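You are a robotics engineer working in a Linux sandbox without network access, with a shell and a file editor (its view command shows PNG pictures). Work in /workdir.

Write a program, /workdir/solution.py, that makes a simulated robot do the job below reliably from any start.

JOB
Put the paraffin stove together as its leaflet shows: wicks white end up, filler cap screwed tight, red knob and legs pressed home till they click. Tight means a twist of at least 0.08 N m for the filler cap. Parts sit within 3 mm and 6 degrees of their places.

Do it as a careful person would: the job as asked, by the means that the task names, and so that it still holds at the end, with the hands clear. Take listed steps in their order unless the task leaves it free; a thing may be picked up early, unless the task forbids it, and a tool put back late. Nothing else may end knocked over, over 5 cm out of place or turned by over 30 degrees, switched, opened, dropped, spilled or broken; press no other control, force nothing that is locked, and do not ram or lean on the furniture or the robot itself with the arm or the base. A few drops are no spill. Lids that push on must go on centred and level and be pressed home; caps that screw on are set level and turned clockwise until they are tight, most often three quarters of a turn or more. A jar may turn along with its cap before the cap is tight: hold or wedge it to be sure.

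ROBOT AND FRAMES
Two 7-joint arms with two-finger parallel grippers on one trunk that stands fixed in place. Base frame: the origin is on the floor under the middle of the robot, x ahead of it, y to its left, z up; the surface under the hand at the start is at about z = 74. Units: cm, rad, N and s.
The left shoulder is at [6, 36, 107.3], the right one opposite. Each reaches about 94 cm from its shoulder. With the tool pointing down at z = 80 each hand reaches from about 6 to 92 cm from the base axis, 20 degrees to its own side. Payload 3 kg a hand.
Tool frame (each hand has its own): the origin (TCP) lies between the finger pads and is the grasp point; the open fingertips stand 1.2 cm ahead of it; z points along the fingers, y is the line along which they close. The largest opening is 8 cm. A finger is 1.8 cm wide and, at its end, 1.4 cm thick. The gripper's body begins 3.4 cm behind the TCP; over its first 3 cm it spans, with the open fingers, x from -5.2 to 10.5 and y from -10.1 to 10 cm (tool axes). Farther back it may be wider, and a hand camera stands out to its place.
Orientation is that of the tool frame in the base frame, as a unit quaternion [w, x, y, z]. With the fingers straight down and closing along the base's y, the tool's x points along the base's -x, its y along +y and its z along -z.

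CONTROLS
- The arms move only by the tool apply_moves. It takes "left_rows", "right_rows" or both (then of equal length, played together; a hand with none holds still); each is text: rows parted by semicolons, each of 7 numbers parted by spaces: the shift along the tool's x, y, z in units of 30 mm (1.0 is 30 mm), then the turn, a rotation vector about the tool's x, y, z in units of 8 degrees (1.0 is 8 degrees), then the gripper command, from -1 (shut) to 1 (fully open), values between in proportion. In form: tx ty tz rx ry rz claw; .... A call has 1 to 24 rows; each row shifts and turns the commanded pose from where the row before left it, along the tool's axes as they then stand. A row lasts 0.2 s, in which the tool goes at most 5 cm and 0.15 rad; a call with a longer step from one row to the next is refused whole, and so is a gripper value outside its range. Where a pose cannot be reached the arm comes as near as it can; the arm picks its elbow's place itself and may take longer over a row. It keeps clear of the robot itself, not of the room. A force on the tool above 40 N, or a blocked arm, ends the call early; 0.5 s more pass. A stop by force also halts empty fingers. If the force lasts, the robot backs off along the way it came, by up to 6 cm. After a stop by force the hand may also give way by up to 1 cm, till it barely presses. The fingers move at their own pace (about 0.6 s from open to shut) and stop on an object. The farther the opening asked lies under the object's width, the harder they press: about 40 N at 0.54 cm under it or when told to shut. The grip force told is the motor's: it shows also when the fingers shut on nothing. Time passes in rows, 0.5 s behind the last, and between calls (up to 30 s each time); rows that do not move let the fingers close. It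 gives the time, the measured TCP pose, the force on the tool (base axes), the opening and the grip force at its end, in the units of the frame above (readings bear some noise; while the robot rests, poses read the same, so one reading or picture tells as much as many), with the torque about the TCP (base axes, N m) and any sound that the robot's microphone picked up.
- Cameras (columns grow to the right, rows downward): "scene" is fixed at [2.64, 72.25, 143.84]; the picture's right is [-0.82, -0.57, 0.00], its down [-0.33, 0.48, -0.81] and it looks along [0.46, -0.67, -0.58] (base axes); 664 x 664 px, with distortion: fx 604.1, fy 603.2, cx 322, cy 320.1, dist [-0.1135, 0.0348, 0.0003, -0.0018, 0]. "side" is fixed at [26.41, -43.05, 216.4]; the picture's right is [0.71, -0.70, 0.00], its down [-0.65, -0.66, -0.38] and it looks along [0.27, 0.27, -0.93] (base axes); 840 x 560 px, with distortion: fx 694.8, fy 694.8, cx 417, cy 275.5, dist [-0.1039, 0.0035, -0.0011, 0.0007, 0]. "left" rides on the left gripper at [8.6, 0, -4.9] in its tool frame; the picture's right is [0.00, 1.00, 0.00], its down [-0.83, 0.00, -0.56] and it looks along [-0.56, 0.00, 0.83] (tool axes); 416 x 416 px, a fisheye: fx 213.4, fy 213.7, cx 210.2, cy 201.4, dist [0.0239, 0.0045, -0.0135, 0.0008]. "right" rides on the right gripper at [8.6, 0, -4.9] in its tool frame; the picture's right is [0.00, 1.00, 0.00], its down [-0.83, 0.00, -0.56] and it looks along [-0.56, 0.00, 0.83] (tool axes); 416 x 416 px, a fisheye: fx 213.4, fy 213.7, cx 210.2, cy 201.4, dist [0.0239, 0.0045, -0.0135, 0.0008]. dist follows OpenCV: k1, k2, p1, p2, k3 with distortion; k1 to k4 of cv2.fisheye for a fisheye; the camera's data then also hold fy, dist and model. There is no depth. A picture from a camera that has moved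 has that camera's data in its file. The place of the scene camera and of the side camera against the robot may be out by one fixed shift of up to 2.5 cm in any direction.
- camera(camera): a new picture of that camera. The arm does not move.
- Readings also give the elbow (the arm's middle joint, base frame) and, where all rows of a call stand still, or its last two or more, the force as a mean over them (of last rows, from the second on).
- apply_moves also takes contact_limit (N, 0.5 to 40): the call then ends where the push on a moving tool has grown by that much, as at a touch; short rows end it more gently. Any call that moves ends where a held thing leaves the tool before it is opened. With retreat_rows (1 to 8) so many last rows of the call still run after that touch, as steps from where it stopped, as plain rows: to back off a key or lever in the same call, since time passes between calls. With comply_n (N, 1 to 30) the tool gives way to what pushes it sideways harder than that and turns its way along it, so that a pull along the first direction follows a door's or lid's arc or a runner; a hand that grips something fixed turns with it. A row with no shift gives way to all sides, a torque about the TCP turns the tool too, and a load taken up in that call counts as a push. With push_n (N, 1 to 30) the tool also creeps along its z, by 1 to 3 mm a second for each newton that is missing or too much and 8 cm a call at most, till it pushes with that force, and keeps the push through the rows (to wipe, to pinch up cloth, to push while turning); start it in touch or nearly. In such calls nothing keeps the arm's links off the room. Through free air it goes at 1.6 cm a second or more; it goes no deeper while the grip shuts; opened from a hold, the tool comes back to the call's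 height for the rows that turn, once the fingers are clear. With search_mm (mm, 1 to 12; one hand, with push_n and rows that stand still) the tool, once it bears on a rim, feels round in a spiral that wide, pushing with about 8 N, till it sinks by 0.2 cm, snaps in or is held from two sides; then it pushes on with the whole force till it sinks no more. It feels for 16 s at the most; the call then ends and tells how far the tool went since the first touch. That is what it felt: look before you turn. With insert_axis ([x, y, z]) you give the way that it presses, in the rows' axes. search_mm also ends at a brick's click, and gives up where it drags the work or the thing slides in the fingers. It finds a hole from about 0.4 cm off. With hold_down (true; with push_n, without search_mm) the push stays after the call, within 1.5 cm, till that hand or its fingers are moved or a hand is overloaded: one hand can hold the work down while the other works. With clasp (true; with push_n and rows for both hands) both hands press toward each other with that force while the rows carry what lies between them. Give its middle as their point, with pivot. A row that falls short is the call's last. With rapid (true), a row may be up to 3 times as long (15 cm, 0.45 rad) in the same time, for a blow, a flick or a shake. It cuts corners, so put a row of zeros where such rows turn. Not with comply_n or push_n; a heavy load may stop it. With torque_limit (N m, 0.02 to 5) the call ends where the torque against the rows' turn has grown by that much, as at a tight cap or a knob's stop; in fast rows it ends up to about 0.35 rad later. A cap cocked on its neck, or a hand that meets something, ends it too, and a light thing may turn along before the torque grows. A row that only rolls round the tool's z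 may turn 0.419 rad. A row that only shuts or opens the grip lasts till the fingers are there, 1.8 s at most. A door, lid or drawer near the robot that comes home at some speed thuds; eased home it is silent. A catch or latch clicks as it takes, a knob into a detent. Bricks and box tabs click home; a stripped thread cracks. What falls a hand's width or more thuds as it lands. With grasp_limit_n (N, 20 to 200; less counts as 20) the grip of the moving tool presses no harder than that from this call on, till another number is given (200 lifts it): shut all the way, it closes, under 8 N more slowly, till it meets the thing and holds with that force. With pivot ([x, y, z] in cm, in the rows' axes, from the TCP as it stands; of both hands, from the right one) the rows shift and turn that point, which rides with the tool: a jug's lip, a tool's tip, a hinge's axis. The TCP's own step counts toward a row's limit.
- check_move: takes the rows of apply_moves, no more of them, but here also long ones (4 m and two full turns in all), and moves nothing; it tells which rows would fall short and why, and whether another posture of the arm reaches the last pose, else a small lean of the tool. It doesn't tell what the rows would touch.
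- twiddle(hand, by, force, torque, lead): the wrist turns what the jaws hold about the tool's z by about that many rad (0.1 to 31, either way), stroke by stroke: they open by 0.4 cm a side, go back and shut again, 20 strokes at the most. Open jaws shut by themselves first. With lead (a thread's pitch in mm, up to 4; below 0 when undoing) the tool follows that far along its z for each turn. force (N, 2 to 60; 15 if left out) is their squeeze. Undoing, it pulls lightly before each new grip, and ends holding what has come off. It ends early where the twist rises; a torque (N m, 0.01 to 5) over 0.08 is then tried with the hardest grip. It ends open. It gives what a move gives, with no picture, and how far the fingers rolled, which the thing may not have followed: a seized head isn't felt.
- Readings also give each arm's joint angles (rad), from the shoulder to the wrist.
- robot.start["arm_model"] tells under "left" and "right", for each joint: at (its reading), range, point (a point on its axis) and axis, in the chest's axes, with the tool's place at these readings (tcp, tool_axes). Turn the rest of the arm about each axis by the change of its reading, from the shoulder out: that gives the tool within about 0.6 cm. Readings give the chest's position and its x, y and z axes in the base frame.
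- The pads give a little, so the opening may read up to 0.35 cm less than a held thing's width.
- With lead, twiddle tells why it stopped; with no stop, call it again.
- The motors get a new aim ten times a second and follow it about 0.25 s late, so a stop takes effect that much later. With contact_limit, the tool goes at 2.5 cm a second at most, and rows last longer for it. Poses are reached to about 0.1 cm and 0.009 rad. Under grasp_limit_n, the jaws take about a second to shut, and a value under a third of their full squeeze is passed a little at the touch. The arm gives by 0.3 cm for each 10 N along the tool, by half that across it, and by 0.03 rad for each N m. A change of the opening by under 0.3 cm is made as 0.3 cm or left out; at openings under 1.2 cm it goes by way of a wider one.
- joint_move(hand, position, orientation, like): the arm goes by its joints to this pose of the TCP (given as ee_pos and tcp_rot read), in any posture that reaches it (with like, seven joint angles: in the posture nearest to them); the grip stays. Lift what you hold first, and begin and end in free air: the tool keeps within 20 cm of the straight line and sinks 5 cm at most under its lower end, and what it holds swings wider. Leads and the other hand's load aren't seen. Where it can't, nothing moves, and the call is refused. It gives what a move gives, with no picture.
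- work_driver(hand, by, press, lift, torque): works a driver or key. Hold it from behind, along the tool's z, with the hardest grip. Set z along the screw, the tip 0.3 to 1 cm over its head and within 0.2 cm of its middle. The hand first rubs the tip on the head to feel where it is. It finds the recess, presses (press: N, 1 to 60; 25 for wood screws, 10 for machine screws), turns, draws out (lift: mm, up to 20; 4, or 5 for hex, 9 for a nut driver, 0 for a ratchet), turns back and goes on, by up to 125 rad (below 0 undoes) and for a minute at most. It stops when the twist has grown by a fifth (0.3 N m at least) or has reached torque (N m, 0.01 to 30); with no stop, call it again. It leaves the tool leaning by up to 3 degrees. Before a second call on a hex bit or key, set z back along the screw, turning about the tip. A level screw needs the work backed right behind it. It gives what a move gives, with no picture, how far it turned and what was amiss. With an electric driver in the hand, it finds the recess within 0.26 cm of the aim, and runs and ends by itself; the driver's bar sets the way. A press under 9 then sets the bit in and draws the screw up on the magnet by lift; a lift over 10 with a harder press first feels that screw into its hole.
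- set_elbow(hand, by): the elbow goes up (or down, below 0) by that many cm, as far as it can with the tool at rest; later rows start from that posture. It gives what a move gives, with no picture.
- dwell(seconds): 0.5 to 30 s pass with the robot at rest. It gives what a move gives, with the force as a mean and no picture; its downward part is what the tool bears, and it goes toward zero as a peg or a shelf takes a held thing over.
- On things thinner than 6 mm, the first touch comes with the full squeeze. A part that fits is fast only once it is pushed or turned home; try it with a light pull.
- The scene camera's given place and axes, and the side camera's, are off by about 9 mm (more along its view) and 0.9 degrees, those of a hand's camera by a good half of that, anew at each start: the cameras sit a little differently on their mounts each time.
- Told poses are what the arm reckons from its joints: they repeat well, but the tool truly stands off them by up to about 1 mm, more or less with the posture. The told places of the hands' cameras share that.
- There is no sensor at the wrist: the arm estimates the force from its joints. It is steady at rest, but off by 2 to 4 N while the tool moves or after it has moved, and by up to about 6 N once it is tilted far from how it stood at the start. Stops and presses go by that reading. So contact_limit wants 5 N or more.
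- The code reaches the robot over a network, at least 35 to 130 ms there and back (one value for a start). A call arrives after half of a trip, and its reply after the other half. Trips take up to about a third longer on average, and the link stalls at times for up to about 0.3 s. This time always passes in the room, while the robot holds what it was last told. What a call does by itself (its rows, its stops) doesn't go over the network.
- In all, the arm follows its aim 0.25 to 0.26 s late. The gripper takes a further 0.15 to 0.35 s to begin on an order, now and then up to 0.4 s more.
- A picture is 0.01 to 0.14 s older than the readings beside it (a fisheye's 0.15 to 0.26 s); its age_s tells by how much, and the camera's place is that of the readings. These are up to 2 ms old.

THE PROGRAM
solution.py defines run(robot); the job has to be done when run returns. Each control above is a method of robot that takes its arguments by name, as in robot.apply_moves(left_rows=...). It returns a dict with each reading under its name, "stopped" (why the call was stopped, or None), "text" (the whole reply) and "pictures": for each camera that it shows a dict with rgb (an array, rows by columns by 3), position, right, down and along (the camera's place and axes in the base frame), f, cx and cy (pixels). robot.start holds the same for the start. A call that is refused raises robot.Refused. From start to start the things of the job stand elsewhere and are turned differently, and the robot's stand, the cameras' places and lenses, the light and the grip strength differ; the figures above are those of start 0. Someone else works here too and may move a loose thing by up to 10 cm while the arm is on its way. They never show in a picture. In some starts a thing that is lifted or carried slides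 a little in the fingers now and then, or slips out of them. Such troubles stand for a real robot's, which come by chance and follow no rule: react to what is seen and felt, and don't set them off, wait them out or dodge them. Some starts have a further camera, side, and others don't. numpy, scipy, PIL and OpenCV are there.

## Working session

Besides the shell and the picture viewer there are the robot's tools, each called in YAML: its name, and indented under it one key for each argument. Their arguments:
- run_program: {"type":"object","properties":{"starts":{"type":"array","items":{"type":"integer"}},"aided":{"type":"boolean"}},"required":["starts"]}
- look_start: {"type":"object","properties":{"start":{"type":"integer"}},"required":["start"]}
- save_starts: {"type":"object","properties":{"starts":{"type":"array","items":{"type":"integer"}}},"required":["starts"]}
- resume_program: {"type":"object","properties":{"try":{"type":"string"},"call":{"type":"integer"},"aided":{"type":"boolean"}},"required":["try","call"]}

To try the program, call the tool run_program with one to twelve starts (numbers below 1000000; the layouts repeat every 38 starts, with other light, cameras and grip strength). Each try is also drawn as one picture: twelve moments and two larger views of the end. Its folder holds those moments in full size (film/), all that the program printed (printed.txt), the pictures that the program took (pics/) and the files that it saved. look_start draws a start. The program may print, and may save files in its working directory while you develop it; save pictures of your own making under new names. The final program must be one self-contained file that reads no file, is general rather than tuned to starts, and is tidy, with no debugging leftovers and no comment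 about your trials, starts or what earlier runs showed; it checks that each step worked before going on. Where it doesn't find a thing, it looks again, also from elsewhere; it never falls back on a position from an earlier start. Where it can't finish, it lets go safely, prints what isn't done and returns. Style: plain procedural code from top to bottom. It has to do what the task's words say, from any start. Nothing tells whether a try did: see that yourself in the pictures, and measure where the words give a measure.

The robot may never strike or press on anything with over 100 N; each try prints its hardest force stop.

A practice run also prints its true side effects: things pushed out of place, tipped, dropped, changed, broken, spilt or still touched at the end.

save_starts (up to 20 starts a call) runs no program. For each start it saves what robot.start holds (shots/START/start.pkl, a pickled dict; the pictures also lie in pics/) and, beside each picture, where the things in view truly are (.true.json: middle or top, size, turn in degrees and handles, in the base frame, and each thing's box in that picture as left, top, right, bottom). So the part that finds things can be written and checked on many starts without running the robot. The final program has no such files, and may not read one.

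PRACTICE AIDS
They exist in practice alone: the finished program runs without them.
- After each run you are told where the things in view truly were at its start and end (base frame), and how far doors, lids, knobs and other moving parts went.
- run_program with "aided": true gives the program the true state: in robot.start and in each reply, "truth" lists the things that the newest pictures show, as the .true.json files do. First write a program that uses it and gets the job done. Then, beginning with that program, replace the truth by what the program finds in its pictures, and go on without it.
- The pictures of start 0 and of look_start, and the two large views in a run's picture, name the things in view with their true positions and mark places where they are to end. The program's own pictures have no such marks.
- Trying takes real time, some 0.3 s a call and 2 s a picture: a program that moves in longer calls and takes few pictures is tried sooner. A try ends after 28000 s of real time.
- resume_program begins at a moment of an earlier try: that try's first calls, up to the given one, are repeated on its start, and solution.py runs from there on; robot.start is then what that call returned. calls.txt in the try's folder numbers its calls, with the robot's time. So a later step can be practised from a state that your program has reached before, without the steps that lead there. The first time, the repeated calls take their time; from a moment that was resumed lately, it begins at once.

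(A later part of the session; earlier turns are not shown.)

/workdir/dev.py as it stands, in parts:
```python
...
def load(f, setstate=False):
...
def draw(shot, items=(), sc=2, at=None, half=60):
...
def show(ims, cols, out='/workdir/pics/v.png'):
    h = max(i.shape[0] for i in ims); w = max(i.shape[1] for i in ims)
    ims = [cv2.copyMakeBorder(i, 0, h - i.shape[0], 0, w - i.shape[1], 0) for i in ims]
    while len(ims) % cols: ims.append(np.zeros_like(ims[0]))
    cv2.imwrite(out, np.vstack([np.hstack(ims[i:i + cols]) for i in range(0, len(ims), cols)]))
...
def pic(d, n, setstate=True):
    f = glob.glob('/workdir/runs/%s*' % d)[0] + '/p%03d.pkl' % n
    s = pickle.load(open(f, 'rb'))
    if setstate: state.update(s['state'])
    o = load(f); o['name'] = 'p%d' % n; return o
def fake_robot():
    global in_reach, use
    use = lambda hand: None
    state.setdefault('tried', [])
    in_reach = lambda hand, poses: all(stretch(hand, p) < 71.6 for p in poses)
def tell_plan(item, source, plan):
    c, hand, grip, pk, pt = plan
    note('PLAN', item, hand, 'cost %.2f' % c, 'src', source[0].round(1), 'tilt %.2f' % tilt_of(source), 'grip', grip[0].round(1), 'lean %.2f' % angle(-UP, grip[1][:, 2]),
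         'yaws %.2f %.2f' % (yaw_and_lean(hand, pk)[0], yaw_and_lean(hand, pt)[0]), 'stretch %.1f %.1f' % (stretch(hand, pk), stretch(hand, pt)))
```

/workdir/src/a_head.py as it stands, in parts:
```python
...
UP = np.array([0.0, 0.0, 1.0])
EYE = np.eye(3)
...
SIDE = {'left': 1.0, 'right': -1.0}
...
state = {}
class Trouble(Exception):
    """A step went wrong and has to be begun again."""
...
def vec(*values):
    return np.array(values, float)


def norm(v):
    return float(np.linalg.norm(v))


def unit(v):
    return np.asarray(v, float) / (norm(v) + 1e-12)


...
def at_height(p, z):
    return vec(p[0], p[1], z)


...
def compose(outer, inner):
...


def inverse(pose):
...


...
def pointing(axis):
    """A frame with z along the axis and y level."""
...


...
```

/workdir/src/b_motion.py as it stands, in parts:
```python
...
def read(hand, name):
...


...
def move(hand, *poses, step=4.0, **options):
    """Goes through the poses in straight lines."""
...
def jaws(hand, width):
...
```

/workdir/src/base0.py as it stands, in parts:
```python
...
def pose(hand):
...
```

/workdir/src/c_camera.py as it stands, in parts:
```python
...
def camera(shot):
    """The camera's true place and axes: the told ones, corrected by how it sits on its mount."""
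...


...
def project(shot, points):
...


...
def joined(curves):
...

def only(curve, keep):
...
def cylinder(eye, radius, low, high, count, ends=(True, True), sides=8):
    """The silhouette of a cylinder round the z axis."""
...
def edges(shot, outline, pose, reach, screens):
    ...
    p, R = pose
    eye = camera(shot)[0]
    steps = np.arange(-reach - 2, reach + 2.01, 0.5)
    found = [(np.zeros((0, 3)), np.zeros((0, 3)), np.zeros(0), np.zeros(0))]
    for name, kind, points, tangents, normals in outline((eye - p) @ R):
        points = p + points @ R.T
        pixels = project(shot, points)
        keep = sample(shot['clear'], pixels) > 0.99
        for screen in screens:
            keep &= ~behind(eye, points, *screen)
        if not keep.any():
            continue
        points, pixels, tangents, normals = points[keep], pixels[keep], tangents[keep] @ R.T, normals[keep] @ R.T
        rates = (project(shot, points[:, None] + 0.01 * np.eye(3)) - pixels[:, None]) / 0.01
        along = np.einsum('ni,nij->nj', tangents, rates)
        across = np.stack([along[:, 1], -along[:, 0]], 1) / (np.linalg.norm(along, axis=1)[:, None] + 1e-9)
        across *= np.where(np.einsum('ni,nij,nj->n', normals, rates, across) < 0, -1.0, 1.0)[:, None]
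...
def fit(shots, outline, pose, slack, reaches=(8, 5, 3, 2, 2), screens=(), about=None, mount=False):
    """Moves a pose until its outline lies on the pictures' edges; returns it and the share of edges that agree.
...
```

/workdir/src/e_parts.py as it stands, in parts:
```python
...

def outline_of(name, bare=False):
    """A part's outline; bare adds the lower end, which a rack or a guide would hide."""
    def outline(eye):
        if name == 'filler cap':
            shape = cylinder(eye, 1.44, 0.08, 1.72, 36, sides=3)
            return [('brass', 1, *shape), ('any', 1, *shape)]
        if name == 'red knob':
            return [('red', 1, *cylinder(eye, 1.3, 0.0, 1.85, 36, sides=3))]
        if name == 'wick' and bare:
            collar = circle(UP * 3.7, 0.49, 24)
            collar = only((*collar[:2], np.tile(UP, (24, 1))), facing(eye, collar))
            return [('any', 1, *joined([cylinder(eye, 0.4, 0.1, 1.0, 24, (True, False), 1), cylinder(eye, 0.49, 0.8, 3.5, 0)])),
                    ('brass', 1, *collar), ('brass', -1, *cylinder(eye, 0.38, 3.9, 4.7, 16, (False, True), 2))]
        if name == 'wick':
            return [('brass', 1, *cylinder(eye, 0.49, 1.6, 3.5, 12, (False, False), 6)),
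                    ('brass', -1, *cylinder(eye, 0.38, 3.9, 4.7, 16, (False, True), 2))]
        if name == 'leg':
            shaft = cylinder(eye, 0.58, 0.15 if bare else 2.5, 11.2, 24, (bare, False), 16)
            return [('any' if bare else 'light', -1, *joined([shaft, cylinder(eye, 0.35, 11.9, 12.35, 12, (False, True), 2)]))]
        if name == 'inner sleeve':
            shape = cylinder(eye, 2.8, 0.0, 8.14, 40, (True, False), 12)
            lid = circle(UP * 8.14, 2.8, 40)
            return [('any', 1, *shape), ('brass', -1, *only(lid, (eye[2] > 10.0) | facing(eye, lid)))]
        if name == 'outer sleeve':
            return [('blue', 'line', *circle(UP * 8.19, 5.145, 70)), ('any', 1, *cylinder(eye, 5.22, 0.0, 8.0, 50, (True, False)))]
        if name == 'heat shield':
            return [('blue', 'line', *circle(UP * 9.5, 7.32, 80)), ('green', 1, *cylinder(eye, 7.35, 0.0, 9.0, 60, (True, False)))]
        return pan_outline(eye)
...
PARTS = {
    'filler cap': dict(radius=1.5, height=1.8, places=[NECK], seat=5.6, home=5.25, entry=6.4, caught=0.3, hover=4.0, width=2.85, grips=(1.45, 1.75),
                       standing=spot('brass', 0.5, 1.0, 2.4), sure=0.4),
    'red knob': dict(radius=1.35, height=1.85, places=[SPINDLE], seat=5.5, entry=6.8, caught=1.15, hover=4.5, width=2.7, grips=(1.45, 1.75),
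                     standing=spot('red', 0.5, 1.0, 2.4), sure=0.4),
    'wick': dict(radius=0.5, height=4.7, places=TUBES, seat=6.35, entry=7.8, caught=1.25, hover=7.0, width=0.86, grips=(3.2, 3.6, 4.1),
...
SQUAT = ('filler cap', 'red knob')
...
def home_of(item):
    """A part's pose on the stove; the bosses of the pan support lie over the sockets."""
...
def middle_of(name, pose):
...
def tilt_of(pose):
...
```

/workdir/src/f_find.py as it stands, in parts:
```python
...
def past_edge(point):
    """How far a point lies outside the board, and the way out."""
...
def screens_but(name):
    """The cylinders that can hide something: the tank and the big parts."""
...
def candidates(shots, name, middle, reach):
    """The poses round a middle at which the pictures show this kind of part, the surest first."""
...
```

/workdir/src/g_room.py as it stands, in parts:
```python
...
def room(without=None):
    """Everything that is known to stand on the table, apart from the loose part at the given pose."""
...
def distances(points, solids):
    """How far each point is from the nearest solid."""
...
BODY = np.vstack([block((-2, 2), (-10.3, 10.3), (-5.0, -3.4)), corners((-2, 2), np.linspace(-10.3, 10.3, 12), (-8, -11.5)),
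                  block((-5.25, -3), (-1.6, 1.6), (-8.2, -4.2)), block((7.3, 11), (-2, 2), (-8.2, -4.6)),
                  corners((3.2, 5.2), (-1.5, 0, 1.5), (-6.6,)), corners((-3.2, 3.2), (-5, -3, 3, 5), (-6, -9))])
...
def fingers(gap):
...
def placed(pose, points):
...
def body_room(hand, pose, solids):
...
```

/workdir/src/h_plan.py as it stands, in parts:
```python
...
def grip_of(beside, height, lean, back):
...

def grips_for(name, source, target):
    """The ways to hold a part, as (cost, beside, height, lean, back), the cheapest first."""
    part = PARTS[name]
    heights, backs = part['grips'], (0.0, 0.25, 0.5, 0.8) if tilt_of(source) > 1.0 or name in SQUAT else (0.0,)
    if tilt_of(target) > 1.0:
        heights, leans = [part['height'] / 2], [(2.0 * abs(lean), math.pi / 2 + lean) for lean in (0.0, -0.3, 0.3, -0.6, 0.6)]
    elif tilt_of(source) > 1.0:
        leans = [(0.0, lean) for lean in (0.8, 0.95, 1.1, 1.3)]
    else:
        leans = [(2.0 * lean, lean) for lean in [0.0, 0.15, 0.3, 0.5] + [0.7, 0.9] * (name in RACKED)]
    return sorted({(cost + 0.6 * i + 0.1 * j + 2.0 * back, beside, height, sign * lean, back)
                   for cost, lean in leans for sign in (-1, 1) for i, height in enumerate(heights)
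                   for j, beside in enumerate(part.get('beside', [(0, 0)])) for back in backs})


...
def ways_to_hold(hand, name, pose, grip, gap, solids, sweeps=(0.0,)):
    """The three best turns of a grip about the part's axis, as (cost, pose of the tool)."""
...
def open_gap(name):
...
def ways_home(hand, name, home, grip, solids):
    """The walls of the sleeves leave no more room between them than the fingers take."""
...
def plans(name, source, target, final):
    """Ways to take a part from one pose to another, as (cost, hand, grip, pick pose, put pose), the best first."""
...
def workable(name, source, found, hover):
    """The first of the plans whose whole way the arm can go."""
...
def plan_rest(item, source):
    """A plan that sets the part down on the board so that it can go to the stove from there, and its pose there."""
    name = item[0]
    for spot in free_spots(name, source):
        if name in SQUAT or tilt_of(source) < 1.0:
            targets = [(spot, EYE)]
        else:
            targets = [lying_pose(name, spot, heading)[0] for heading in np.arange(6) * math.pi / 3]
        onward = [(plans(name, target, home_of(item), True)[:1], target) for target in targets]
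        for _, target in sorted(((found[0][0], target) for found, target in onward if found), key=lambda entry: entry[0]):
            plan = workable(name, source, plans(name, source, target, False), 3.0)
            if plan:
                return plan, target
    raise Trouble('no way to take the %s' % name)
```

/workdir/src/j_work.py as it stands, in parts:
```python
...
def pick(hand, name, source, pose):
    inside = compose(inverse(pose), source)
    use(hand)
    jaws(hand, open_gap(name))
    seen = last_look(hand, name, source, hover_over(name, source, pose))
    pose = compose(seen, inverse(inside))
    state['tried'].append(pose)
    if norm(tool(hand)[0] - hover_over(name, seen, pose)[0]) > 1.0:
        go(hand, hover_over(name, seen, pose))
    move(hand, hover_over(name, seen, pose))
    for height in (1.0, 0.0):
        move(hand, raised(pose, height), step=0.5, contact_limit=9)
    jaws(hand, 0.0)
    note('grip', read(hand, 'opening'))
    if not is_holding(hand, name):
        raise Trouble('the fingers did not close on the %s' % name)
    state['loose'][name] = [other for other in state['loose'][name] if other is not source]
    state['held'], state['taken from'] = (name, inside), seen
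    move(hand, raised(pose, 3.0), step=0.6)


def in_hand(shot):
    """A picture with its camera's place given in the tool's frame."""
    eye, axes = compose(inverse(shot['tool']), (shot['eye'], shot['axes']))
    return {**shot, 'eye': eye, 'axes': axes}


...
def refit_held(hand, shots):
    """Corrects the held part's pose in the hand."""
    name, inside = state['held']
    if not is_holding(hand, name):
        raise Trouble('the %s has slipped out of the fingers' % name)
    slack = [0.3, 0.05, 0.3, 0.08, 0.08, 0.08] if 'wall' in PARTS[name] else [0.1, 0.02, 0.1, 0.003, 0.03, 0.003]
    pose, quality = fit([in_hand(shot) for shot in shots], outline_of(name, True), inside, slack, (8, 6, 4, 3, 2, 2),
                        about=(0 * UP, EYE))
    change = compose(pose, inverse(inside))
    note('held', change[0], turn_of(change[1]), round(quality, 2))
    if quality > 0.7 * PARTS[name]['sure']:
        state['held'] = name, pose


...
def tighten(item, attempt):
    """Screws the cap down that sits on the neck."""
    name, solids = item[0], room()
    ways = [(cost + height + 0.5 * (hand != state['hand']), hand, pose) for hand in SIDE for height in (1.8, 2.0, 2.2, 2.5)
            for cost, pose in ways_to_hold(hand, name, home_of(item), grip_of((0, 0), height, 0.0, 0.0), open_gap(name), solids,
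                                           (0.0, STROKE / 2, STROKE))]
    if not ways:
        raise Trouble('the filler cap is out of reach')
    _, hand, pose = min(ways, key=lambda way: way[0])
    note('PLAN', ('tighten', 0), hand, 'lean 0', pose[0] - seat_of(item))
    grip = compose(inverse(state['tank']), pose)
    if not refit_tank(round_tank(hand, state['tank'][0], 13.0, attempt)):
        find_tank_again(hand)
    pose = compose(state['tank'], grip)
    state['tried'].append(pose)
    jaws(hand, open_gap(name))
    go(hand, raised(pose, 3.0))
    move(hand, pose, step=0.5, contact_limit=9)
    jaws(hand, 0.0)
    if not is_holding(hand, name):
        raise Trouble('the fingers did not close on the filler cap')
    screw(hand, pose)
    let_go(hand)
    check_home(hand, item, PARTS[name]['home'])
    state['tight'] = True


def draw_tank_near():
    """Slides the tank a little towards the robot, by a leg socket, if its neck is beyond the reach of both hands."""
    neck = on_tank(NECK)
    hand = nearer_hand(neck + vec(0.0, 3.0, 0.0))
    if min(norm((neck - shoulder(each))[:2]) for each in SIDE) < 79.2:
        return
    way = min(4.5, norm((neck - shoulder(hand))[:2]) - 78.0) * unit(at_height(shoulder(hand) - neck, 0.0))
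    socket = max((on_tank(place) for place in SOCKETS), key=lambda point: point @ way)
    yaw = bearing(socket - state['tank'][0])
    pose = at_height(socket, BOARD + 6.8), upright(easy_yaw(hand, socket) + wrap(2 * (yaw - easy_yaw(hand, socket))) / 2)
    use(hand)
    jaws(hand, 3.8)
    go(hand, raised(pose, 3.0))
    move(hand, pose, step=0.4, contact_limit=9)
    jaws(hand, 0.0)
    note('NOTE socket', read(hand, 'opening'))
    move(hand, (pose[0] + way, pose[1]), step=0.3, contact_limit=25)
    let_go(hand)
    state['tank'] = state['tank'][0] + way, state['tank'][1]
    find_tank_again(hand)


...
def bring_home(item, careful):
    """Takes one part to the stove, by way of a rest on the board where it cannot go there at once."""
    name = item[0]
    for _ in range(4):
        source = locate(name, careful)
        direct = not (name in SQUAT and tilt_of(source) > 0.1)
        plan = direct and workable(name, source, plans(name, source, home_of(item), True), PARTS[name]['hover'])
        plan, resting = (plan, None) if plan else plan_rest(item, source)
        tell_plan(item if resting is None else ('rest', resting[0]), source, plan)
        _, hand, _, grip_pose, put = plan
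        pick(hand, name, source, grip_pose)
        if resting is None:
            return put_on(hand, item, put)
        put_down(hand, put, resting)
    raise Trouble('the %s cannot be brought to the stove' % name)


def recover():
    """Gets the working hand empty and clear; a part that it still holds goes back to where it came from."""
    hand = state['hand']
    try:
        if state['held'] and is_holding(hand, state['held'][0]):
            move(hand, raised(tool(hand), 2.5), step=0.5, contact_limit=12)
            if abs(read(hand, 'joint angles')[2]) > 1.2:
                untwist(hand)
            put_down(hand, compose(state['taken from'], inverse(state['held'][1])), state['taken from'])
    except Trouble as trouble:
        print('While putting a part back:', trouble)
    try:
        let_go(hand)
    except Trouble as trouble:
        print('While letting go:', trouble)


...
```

```bash
cd /workdir && cat > pl.py <<'E'
# plans for the squat parts from the close looks of runs
exec(open('/workdir/dev.py').read())
import re
fake_robot()
for spec in sys.argv[1:]:
    run,n,name=spec.split(':'); n=int(n); name=[k for k in PARTS if name in k][0]
    shots=[pic(run,k) for k in (n-2,n-1,n)]; state['tried']=[]
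    old=state['loose'][name][0]; state['loose'][name]=[]
    src=candidates(shots,name,middle_of(name,old),(12,12))[0][0]
    if tilt_of(src)>1 and src[1][:,2]@past_edge(src[0])[1]<0: src=(src[0]+src[1][:,2]*PARTS[name]['height'],pointing(-src[1][:,2]))
    state['loose'][name]=[src]; item=(name,0); t=time.time()
    plan = tilt_of(src)<0.1 and workable(name, src, plans(name, src, home_of(item), True), 4)
    if not plan: plan,rest=plan_rest(item,src); tell_plan(spec+' rest',src,plan)
    else: tell_plan(spec,src,plan)
E
python3 pl.py 024_start0:23:cap 024_start18:23:cap 024_start5:23:cap 021_start17:29:cap 021_start20:23:cap 022_start32:23:cap 021_start0:35:knob 024_start18:40:knob 022_start2:31:knob
```

```text
PLAN 024_start0:23:cap rest right cost 3.01 src [44.  36.3 74.8] tilt 0.61 grip [0.  0.  1.7] lean 0.15 yaws 0.04 1.92 stretch 69.8 56.4
PLAN 024_start18:23:cap right cost 5.65 src [47.1 27.5 75.2] tilt 0.00 grip [-0.2  0.   2.2] lean 0.50 yaws -0.08 1.52 stretch 64.1 40.0
PLAN 024_start5:23:cap left cost 3.80 src [53.  24.1 75.2] tilt 0.00 grip [0.  0.  1.7] lean 0.15 yaws -0.52 -1.11 stretch 43.7 57.2
PLAN 021_start17:29:cap left cost 6.17 src [57.9 14.6 75.2] tilt 0.00 grip [0.2 0.  2.5] lean 0.30 yaws -0.83 -2.44 stretch 54.0 66.6
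PLAN 021_start20:23:cap rest right cost 2.48 src [52.9 10.  74.8] tilt 0.55 grip [0.  0.  1.7] lean 0.15 yaws 0.02 1.40 stretch 52.9 61.4
PLAN 022_start32:23:cap rest right cost 2.31 src [49.  17.6 74.7] tilt 0.54 grip [0.1 0.  1.7] lean 0.30 yaws 0.43 2.09 stretch 58.6 55.7
PLAN 021_start0:35:knob right cost 3.05 src [44.4 28.9 75.2] tilt 0.00 grip [0.  0.  1.7] lean 0.15 yaws 2.97 1.00 stretch 66.3 60.5
PLAN 024_start18:40:knob rest right cost 6.37 src [45.8 36.1 75.3] tilt 1.57 grip [-0.6  0.   2. ] lean 0.80 yaws 3.12 0.00 stretch 69.7 54.6
PLAN 022_start2:31:knob rest right cost 3.60 src [46.7 35.7 74.8] tilt 0.65 grip [0.  0.  1.7] lean 0.15 yaws 3.33 2.27 stretch 69.2 67.2
```

```bash
cd /workdir && cat > /tmp/b.py <<'E'
exec(open('/workdir/dev.py').read())
fake_robot()
for run,n,name in (('021_start17',29,'filler cap'),('024_start18',23,'filler cap'),('024_start5',23,'filler cap')):
    shots=[pic(run,k) for k in (n-2,n-1,n)]; state['tried']=[]
    old=state['loose'][name][0]; state['loose'][name]=[]
    src=candidates(shots,name,middle_of(name,old),(12,12))[0][0]; state['loose'][name]=[src]
    solids=room(src); best={}
    print(run,src[0],[p[0].round(1) for p in state['loose']['leg']], state['tank'][0])
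    for c,*hold in grips_for(name,src,(src[0],EYE)):
        for hand in SIDE:
            w=ways_to_hold(hand,name,src,grip_of(*hold),open_gap(name),solids)
            if w:
                d=ways_home(hand,name,home_of((name,0)),grip_of(*hold),solids)
                k=hold[1],hold[3]; v=(round(w[0][0]+2*abs(hold[2]),2),hand,hold[2],round(d[0][0],2) if d else None,round(body_room(hand,w[0][1],solids),2))
                if k not in best or v<best[k]: best[k]=v
    for k in sorted(best): print('  ',k,best[k])
E
python3 /tmp/b.py
```

```text
021_start17 [57.948 14.601 75.198] [array([57.4, 29.6, 75.2]), array([57.6, 18.6, 75.2]), array([57.5, 24.1, 75.2])] [71.611 -5.133 75.212]
   (1.45, 0.25) (np.float64(3.8), 'right', -0.5, None, np.float64(0.43))
   (1.45, 0.5) (np.float64(3.51), 'right', -0.5, None, np.float64(0.62))
   (1.45, 0.8) (np.float64(3.02), 'right', -0.5, None, np.float64(0.91))
   (1.75, 0.0) (np.float64(3.66), 'right', -0.5, None, np.float64(0.51))
   (1.75, 0.25) (np.float64(3.41), 'right', -0.5, None, np.float64(0.69))
   (1.75, 0.5) (np.float64(2.88), 'right', -0.5, None, np.float64(0.62))
   (1.75, 0.8) (np.float64(2.56), 'right', -0.5, None, np.float64(1.21))
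024_start18 [47.082 27.549 75.195] [array([51.3, 26.7, 75.2]), array([51.9, 37.7, 75.2]), array([51.6, 32.2, 75.2])] [58.473 -1.822 75.176]
   (1.45, 0.25) (np.float64(2.05), 'right', -0.5, None, np.float64(1.31))
   (1.45, 0.5) (np.float64(1.66), 'right', -0.5, None, np.float64(1.43))
   (1.45, 0.8) (1.55, 'right', -0.5, None, np.float64(1.57))
   (1.75, 0.0) (np.float64(2.01), 'right', -0.5, None, np.float64(1.2))
   (1.75, 0.25) (np.float64(1.83), 'right', -0.5, None, np.float64(1.31))
   (1.75, 0.5) (np.float64(1.66), 'right', -0.5, np.float64(1.57), np.float64(1.43))
   (1.75, 0.8) (1.55, 'right', -0.5, np.float64(1.16), np.float64(1.57))
024_start5 [53.008 24.051 75.201] [array([51.4, 28.2, 75.2]), array([52.4, 39.2, 75.2]), array([51.9, 33.7, 75.2])] [69.305 -0.59  75.191]
   (1.45, 0.25) (np.float64(2.66), 'left', 0.15, 0.06, np.float64(0.5))
   (1.45, 0.5) (np.float64(2.38), 'right', -0.3, 0.47, np.float64(0.4))
   (1.45, 0.8) (np.float64(2.08), 'right', -0.5, 0.55, np.float64(0.92))
   (1.75, 0.0) (np.float64(2.68), 'right', -0.5, 0.61, np.float64(0.51))
   (1.75, 0.25) (np.float64(2.35), 'right', -0.5, 0.61, np.float64(0.73))
   (1.75, 0.5) (np.float64(2.02), 'right', -0.5, 0.55, np.float64(0.95))
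   (1.75, 0.8) (np.float64(1.18), 'left', 0.3, 0.12, np.float64(1.23))
```

```bash
cd /workdir && grep -E " p(8[1-6]) " runs/024_start18/log.txt | cut -c1-250; grep -E " p12[1-9] " runs/024_start23/log.txt | cut -c1-200
```

```text
 785 p81 tank [58.47 -1.85 75.19] shift [ 0.02 -0.01  0.02] 0.0002 0.71
 785 p81 home [0.08 0.04 0.04] 0.015 0.54
 785 p81   spy end [([54.9, 0.0, 83.9], 0)] thought  [([58.4, -1.7, 79.1], -93.0)]
 785 p81 checkpoint 8
 785 p81 PLAN ('wick', 6) right cost 2.01 src [ 52.91 -31.06  75.2 ] tilt 0.00 grip [0.  0.  3.6] lean 0.30 yaws 1.25 1.69 stretch 42.0 53.2
 793 p82 pick wick [ 52.88 -31.06  75.2 ] shift [-0.03 -0.   -0.  ] 0.77
 796 p82 TROUBLE (('wick', 6),) stopped in row 8 (right hand): the force on the tool changed by as much as was asked; the commanded pose now lies on the row's line, as far along as the tool got 
 814 p85 stock wick [47.93, -30.78, 75.2] t0.00 q0.72 s0.75;
 814 p85 PLAN ('wick', 6) right cost 2.60 src [ 52.9  -31.06  75.2 ] tilt 0.00 grip [0.  0.  3.6] lean 0.30 yaws 1.95 1.69 stretch 38.2 53.2
 821 p86 pick wick [ 52.87 -31.01  75.2 ] shift [-0.03  0.05 -0.  ] 0.57
 828 p86 grip 0.88
1082 p121 tank [67.81 -1.73 75.19] shift [-0.    0.06 -0.02] -0.0047 0.65
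1082 p121 home [ 0.01  0.   -0.07] 0.003 0.89
1082 p121   spy end [([62.3, -9.2, 86.7], 0)] thought  [([67.8, -1.7, 79.1], 84.0)]
1082 p121 checkpoint 15
1082 p121 PLAN ('leg', 2) left cost 1.51 src [52.95 34.18 75.2 ] tilt 0.00 grip [ 0.   0.  10.3] lean 0.30 yaws -1.55 -0.28 stretch 38.2 66.4
1089 p122 pick leg [52.95 34.1  75.2 ] shift [ 0.   -0.07 -0.  ] 0.95
1097 p122 grip 1.16
1112 p124 held [ 0.06 -0.   -0.02] [ 0.    0.06 -0.  ] 0.53
1112 p124 tank [67.92 -1.72 75.2 ] shift [0.11 0.01 0.02] -0.0042 0.81
1117 p124   spy over [([64.0, 6.7, 86.7], 0)] thought [77.08 -2.7  89.13] [([67.8, -1.7, 79.1], 84.0)]
1119 p124 touch [ 0.04 -0.    2.03]
1120 p124 search {} [-0.    0.02  2.02] 
1137 p124 search {'search_mm': 4} [0.08 0.04 1.81] the left tool went since the first touch: [0.08, 0.02, -0.18]
1155 p126 held [0.06 0.   0.04] [ 0.    0.03 -0.  ] 0.55
1155 p126 tank [67.95 -1.74 75.21] shift [ 0.03 -0.01  0.01] 0.0001 0.82
1159 p126   spy over [([62.4, -9.2, 86.7], 0)] thought [77.04 -2.71 89.23] [([67.8, -1.7, 79.1], 84.0)]
1161 p126 touch [0.02 0.05 1.77]
1163 p126 search {} [0.04 0.02 1.77] 
1180 p126 search {'search_mm': 4} [ 0.11 -0.    1.6 ] the left tool went since the first touch: [0.06, -0.02, -0.16]
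1198 p128 held [-0.01  0.   -0.02] [ 0.   -0.01 -0.  ] 0.55
1198 p128 tank [67.95 -1.72 75.21] shift [ 0.    0.02 -0.  ] 0.0001 0.8
1202 p128   spy over [([64.1, 6.7, 86.7], 0)] thought [76.64 -2.59 89.11] [([67.8, -1.7, 79.1], 84.0)]
1206 p128 touch [-0.07 -0.02 -0.25]
1208 p128 press 16 [76.7  -2.65 90.44] []
1210 p128 press 22 [76.77 -2.69 90.36] ['snap']
```

```bash
cd /workdir && cat > /tmp/a.py <<'E'
exec(open('/workdir/dev.py').read())
ims=[]
for n in (123,124,128):
    s=pic('024_start23',n); name,ins=state['held']; print(ins[0],ins[1][:,2], ins[0]+ins[1][:,2]*10.3)
    im=draw(s,[(outline_of('leg',True),compose(s['tool'],ins))],3)
    ims.append(im[300:1248,400:860])
show(ims,3)
for l in open('runs/024_start23/joints.txt'):
    w=l.split()
    if 1092<=float(w[0])<=1100: print(w[0],w[10:17])
E
python3 /tmp/a.py
```

```text
[3.044 0.    9.84 ] [-0.296  0.    -0.955] [-0.  0. -0.]
[3.044 0.    9.84 ] [-0.296  0.    -0.955] [-0.  0. -0.]
[ 4.019 -0.011  9.545] [-0.379  0.001 -0.925] [ 0.117 -0.     0.013]
1094 ['52.910', '34.180', '86.510', '0.107', '0.690', '0.708', '-0.105']
1095 ['52.890', '34.130', '85.500', '0.107', '0.690', '0.708', '-0.106']
1097 ['52.900', '34.150', '85.520', '0.107', '0.692', '0.706', '-0.104']
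1099 ['52.900', '34.230', '88.440', '0.107', '0.692', '0.706', '-0.104']
```

View /workdir/pics/v.png

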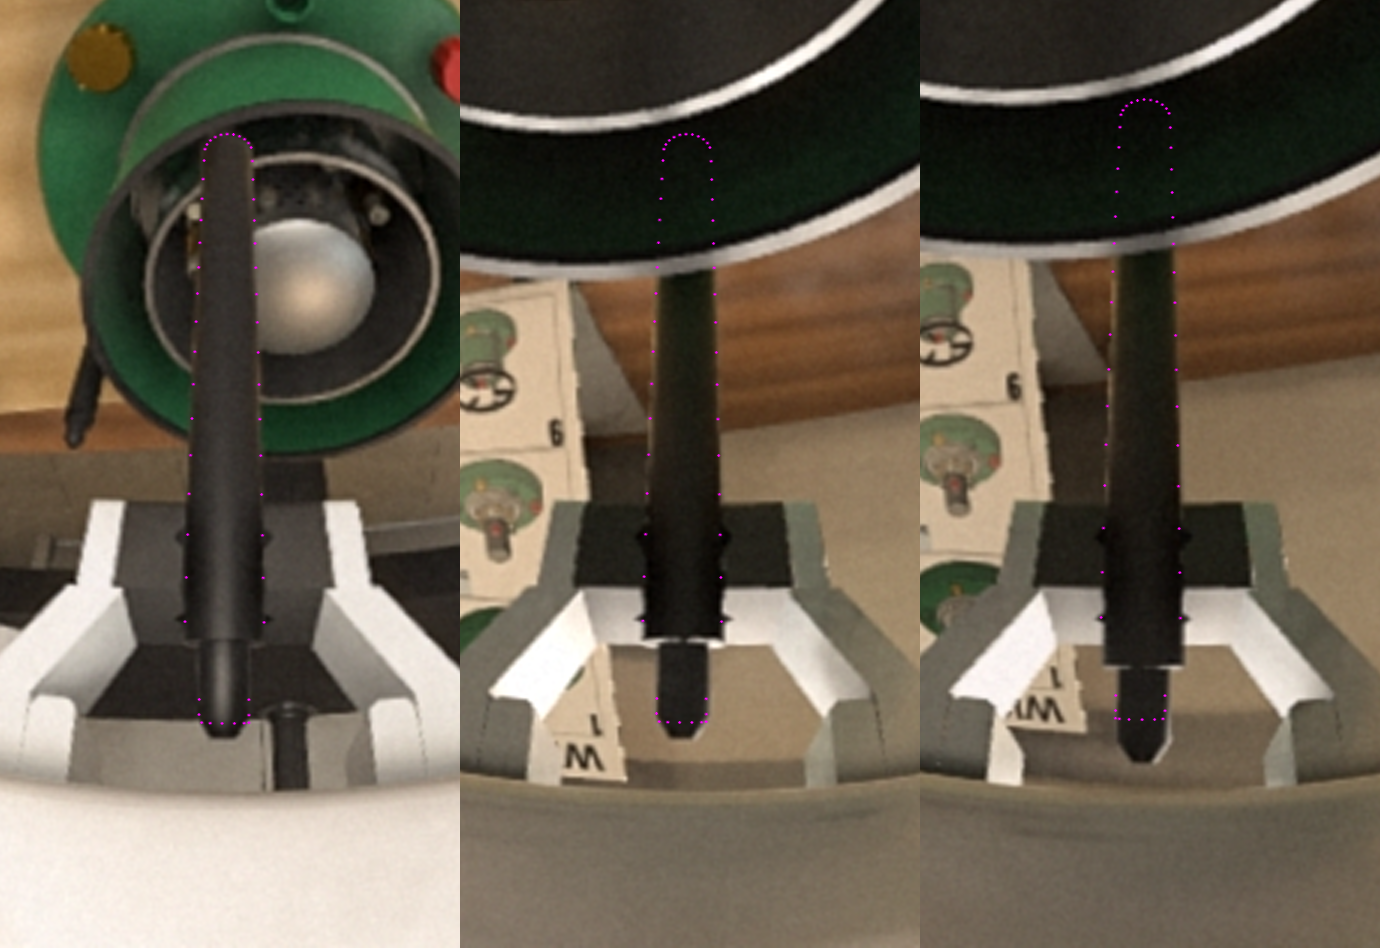

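```bash
cd /workdir && cat > /tmp/a.py <<'E'
exec(open('/workdir/dev.py').read())
s=pic('024_start23',124); name,ins=state['held']; P=compose(s['tool'],ins)
eye=(camera(s)[0]-P[0])@P[1]; n=unit(at_height(eye,0))
for r,z in ((.58,11.2),(.58,11.3),(.58,11.4),(0,11.3),(-.58,11.3),(.2,12.5),(.2,12.6),(0,12.6),(-.2,12.6),(.35,12.3)):
    print(r,z,((project(s,placed(P,n*r+UP*z))+.5)*3-[400,300]).round(0),end='; ')
print()
s=pic('024_start18',82); src=min(state['loose']['wick'],key=lambda p:norm(p[0]-vec(52.9,-31,75)))
for l in open('runs/024_start18/joints.txt'):
    w=l.split()
    if 793<=float(w[0])<=798:
        v=[float(x) for x in w[3:20]]; pose=(np.array(v[7:10]),Rotation.from_quat([*v[11:14],v[10]]).as_matrix())
        so=room(src); d=distances(placed(pose,BODY),so); f=distances(placed(pose,fingers(2.56)),so)
        print(w[0],pose[0],v[:7],d.min().round(2),BODY[d.argmin()],f.min().round(2),fingers(2.56)[f.argmin()])
print(state['loose']['inner sleeve'][0][0])
E
python3 /tmp/a.py
```

```text
0.58 11.2 [222. 639.]; 0.58 11.3 [222. 646.]; 0.58 11.4 [222. 653.]; 0 11.3 [222. 651.]; -0.58 11.3 [222. 656.]; 0.2 12.5 [221. 732.]; 0.2 12.6 [221. 739.]; 0 12.6 [221. 739.]; -0.2 12.6 [221. 739.]; 0.35 12.3 [221. 717.]; 
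793 [ 52.76 -31.11  83.27] [0.042, 0.286, 0.112, 2.377, -0.483, 0.682, -0.682] 2.96 [ 0.667 -3.962 -3.4  ] 1.59 [ 0.9  -2.68  1.2 ]
794 [ 52.91 -31.    83.29] [0.044, 0.29, 0.112, 2.372, -0.483, 0.684, -0.682] 3.11 [ 0.667 -3.962 -3.4  ] 1.7 [ 0.9  -2.68  1.2 ]
796 [ 52.95 -31.02  80.19] [0.056, 0.37, 0.089, 2.356, -0.536, 0.621, -0.641] 1.86 [ 2.    -3.962 -3.4  ] 1.61 [ 0.9    3.113 -1.1  ]
[ 54.865 -37.56   75.202]
```

```bash
cd /workdir && python3 - <<'E'
def sub(f,a,b,cnt=1):
    s=open(f).read(); assert s.count(a)>=1,(f,a); open(f,'w').write(s.replace(a,b) if cnt==0 else s.replace(a,b,cnt))
sub('src/e_parts.py',"""            shaft = cylinder(eye, 0.58, 0.15 if bare else 2.5, 11.2, 24, (bare, False), 16)
            return [('any' if bare else 'light', -1, *joined([shaft, cylinder(eye, 0.35, 11.9, 12.35, 12, (False, True), 2)]))]
""","""            return [('any' if bare else 'light', -1, *leg_outline(eye, bare))]
""")
sub('src/e_parts.py',"def outline_of(name",'''def leg_outline(eye, bare):
    shaft = cylinder(eye, 0.58, 0.15 if bare else 2.5, 11.0, 24, (bare, False), 16)
    step = only(cylinder(eye, 0.5, 11.0, 11.12, 24, (False, True), 1), slice(0, 12))
    step = only(step, np.abs(step[0] @ unit(np.cross(UP, eye))) > 0.42)
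    return joined([shaft, step, cylinder(eye, 0.35, 11.5, 12.2, 0, sides=2), cylinder(eye, 0.18, 12.5, 12.6, 12, (False, True), 1)])


def outline_of(name''')
sub('src/c_camera.py',"        for screen in screens:","        for screen in shot.get('screens', screens):")
sub('src/j_work.py','''    """A picture with its camera's place given in the tool's frame."""
    eye, axes = compose(inverse(shot['tool']), (shot['eye'], shot['axes']))
    return {**shot, 'eye': eye, 'axes': axes}''','''    """A picture with its camera's place, and what can hide the held part, given in the tool's frame."""
    p, R = inverse(shot['tool'])
    screens = [(p + R @ foot, R @ axis, *size) for foot, axis, *size in screens_but(None)]
    return {**shot, 'eye': p + R @ shot['eye'], 'axes': R @ shot['axes'], 'screens': screens}''')
sub('src/j_work.py',"""    pose, quality = fit([in_hand(shot) for shot in shots], outline_of(name, True), inside, slack, (8, 6, 4, 3, 2, 2),
                        about=(0 * UP, EYE))
""","""    shots, slides = [in_hand(shot) for shot in shots], (0.0, 0.5, -0.5, 1.0)
    fits = [fit(shots, outline_of(name, True), (inside[0] - slide * inside[1][:, 2], inside[1]), slack, (8, 6, 4, 3, 2, 2),
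                about=(0 * UP, EYE)) for slide in slides]
    (pose, quality), _ = max(zip(fits, slides), key=lambda result: result[0][1] - 0.05 * bool(result[1]))
""")
sub('src/j_work.py',"step=0.5, contact_limit=9)\n    jaws(hand, 0.0)\n    note('grip'","step=0.5, contact_limit=12)\n    jaws(hand, 0.0)\n    note('grip'")
sub('src/j_work.py',"move(hand, pose, step=0.5, contact_limit=9)","move(hand, pose, step=0.5, contact_limit=12)")
sub('src/j_work.py',"move(hand, pose, step=0.4, contact_limit=9)","move(hand, pose, step=0.4, contact_limit=12)")
sub('src/h_plan.py',"""    return sorted({(cost + 0.6 * i + 0.1 * j + 2.0 * back, beside, height, sign * lean, back)
                   for cost, lean in leans for sign in (-1, 1) for i, height in enumerate(heights)
""","""    return sorted({(cost + shallowness(name, height + back) + 0.1 * j, beside, height, sign * lean, back)
                   for cost, lean in leans for sign in (-1, 1) for height in heights
""")
sub('src/h_plan.py',"def grips_for(",'''def shallowness(name, height):
    """A cost for grips that take in less of a part than the best one does."""
    short = abs(height - PARTS[name]['grips'][0])
    return short + 4.0 * short ** 2 * (name in SQUAT)


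def grips_for(''')
sub('src/j_work.py',"""        plan, resting = (plan, None) if plan else plan_rest(item, source)
""","""        resting = None
        if not plan or name in SQUAT and plan[0] > 4.0:
            options = [(plan, None)] * bool(plan) + plan_rest(item, source)
            if not options:
                raise Trouble('there is no way to take the %s' % name)
            plan, resting = min(options, key=lambda option: option[0][0] + 1.5 * bool(option[1]))
""")
sub('src/h_plan.py',"""                return plan, target
    raise Trouble('no way to take the %s' % name)""","""                return [(plan, target)]
    return []""")
sub('src/j_work.py',"""        tell_plan(""","""        tell_plan(""")
sub('pl.py',"""    if not plan: plan,rest=plan_rest(item,src); tell_plan(spec+' rest',src,plan)
    else: tell_plan(spec,src,plan)""","""    if plan: tell_plan(spec,src,plan)
    if not plan or plan[0]>4:
        for plan,rest in plan_rest(item,src): tell_plan(spec+' rest',src,plan)""")
E
python3 pl.py 024_start0:23:cap 024_start18:23:cap 024_start5:23:cap 021_start17:29:cap 024_start18:40:knob
cat > hh.py <<'E'
# re-evaluates in-hand fits
exec(open('/workdir/dev.py').read())
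import re,collections
S=collections.defaultdict(list); out=[]
def note(*a): out.append(a)
def is_holding(h,n): return True
for pat in sys.argv[2:]:
  for d in sorted(glob.glob('/workdir/runs/%s*'%pat)):
    run=d.split('/')[-1]
    for l in open(d+'/log.txt'):
        m=re.match(r'\s*\d+ p(\d+) held',l)
        if m:
            n=int(m.group(1)); name=pickle.load(open(d+'/p%03d.pkl'%n,'rb'))['state']['held'][0]
            if not any(k in name for k in sys.argv[1].split(',')): continue
            shots=[pic(run,n-1),pic(run,n)]; refit_held(shots[0]['hand'],shots); a=out[-1]
            v=np.r_[a[1],a[2],a[3]]; S[name].append(v)
            if np.abs(v[:3]).max()>.2 or np.abs(v[3:6]).max()>.03: print(run,n,name,v.round(2))
for k,v in S.items(): v=np.array(v); print(k,len(v),'mean',v.mean(0).round(3),'std',v.std(0).round(3))
E
python3 hh.py leg,wick,cap,knob,sleeve,shield,pan 024 022
```

```text
PLAN 024_start0:23:cap rest right cost 3.01 src [44.  36.3 74.8] tilt 0.61 grip [0.  0.  1.7] lean 0.15 yaws 0.04 1.92 stretch 69.8 56.4
PLAN 024_start18:23:cap right cost 7.41 src [47.1 27.5 75.2] tilt 0.00 grip [-0.2  0.   2.2] lean 0.50 yaws -0.08 1.52 stretch 64.1 40.0
PLAN 024_start18:23:cap rest right cost 5.88 src [47.1 27.5 75.2] tilt 0.00 grip [0.  0.  1.8] lean 0.50 yaws -0.08 -0.70 stretch 64.2 60.3
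PLAN 024_start5:23:cap left cost 3.80 src [53.  24.1 75.2] tilt 0.00 grip [0.  0.  1.7] lean 0.15 yaws -0.52 -1.11 stretch 43.7 57.2
PLAN 021_start17:29:cap left cost 8.36 src [57.9 14.6 75.2] tilt 0.00 grip [-0.4  0.   2.2] lean 0.50 yaws 1.26 -1.74 stretch 50.3 67.2
PLAN 021_start17:29:cap rest right cost 7.34 src [57.9 14.6 75.2] tilt 0.00 grip [0.  0.  1.8] lean 0.50 yaws 1.61 0.17 stretch 59.6 55.1
PLAN 024_start18:40:knob rest right cost 7.01 src [45.8 36.1 75.3] tilt 1.57 grip [-0.4  0.   1.8] lean 0.80 yaws 3.12 0.00 stretch 69.8 54.7
024_start23 109 heat shield [-0.08 -0.02  0.4  -0.01  0.01 -0.02  0.68]
024_start23 114 leg [ 0.02  0.01 -0.49 -0.    0.03  0.    0.68]
022_start2 90 wick [ 0.25 -0.   -0.16 -0.    0.   -0.    0.84]
022_start2 105 inner sleeve [ 0.49 -0.   -0.24  0.    0.   -0.    0.69]
022_start2 131 leg [ 0.02  0.   -0.49 -0.    0.02  0.    0.77]
022_start2 136 leg [ 0.02  0.01 -0.5  -0.    0.02  0.    0.72]
022_start32 30 filler cap [-0.16  0.03  0.2  -0.   -0.06 -0.    0.93]
022_start32 102 heat shield [-0.    0.04  0.02 -0.02 -0.04 -0.    0.63]
022_start9 84 inner sleeve [ 0.34  0.   -0.3   0.   -0.    0.    0.54]
022_start9 100 heat shield [-0.05  0.    0.34 -0.02  0.01 -0.02  0.75]
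022_start9 110 leg [ 0.01 -0.   -0.49 -0.    0.01  0.    0.75]
filler cap 8 mean [ 0.004  0.007  0.047 -0.    -0.017 -0.     0.898] std [0.082 0.012 0.073 0.001 0.018 0.    0.053]
red knob 8 mean [ 0.038  0.001 -0.094 -0.    -0.017 -0.     0.956] std [0.029 0.005 0.026 0.    0.005 0.    0.037]
wick 57 mean [ 0.045  0.002  0.044 -0.     0.003  0.     0.737] std [0.039 0.006 0.046 0.    0.007 0.    0.086]
inner sleeve 7 mean [ 0.121  0.001 -0.092 -0.     0.    -0.     0.587] std [0.195 0.011 0.115 0.001 0.003 0.    0.071]
outer sleeve 7 mean [ 0.005  0.037 -0.026 -0.01   0.002  0.003  0.894] std [0.018 0.028 0.049 0.005 0.003 0.012 0.021]
heat shield 7 mean [-0.025  0.014  0.16  -0.012 -0.005 -0.011  0.674] std [0.029 0.024 0.154 0.006 0.015 0.01  0.056]
leg 23 mean [ 0.006  0.001 -0.083  0.     0.005  0.     0.722] std [0.019 0.007 0.188 0.001 0.013 0.    0.084]
pan support 7 mean [-0.014  0.003 -0.012 -0.     0.001 -0.001  0.683] std [0.027 0.019 0.032 0.002 0.005 0.002 0.049]
```

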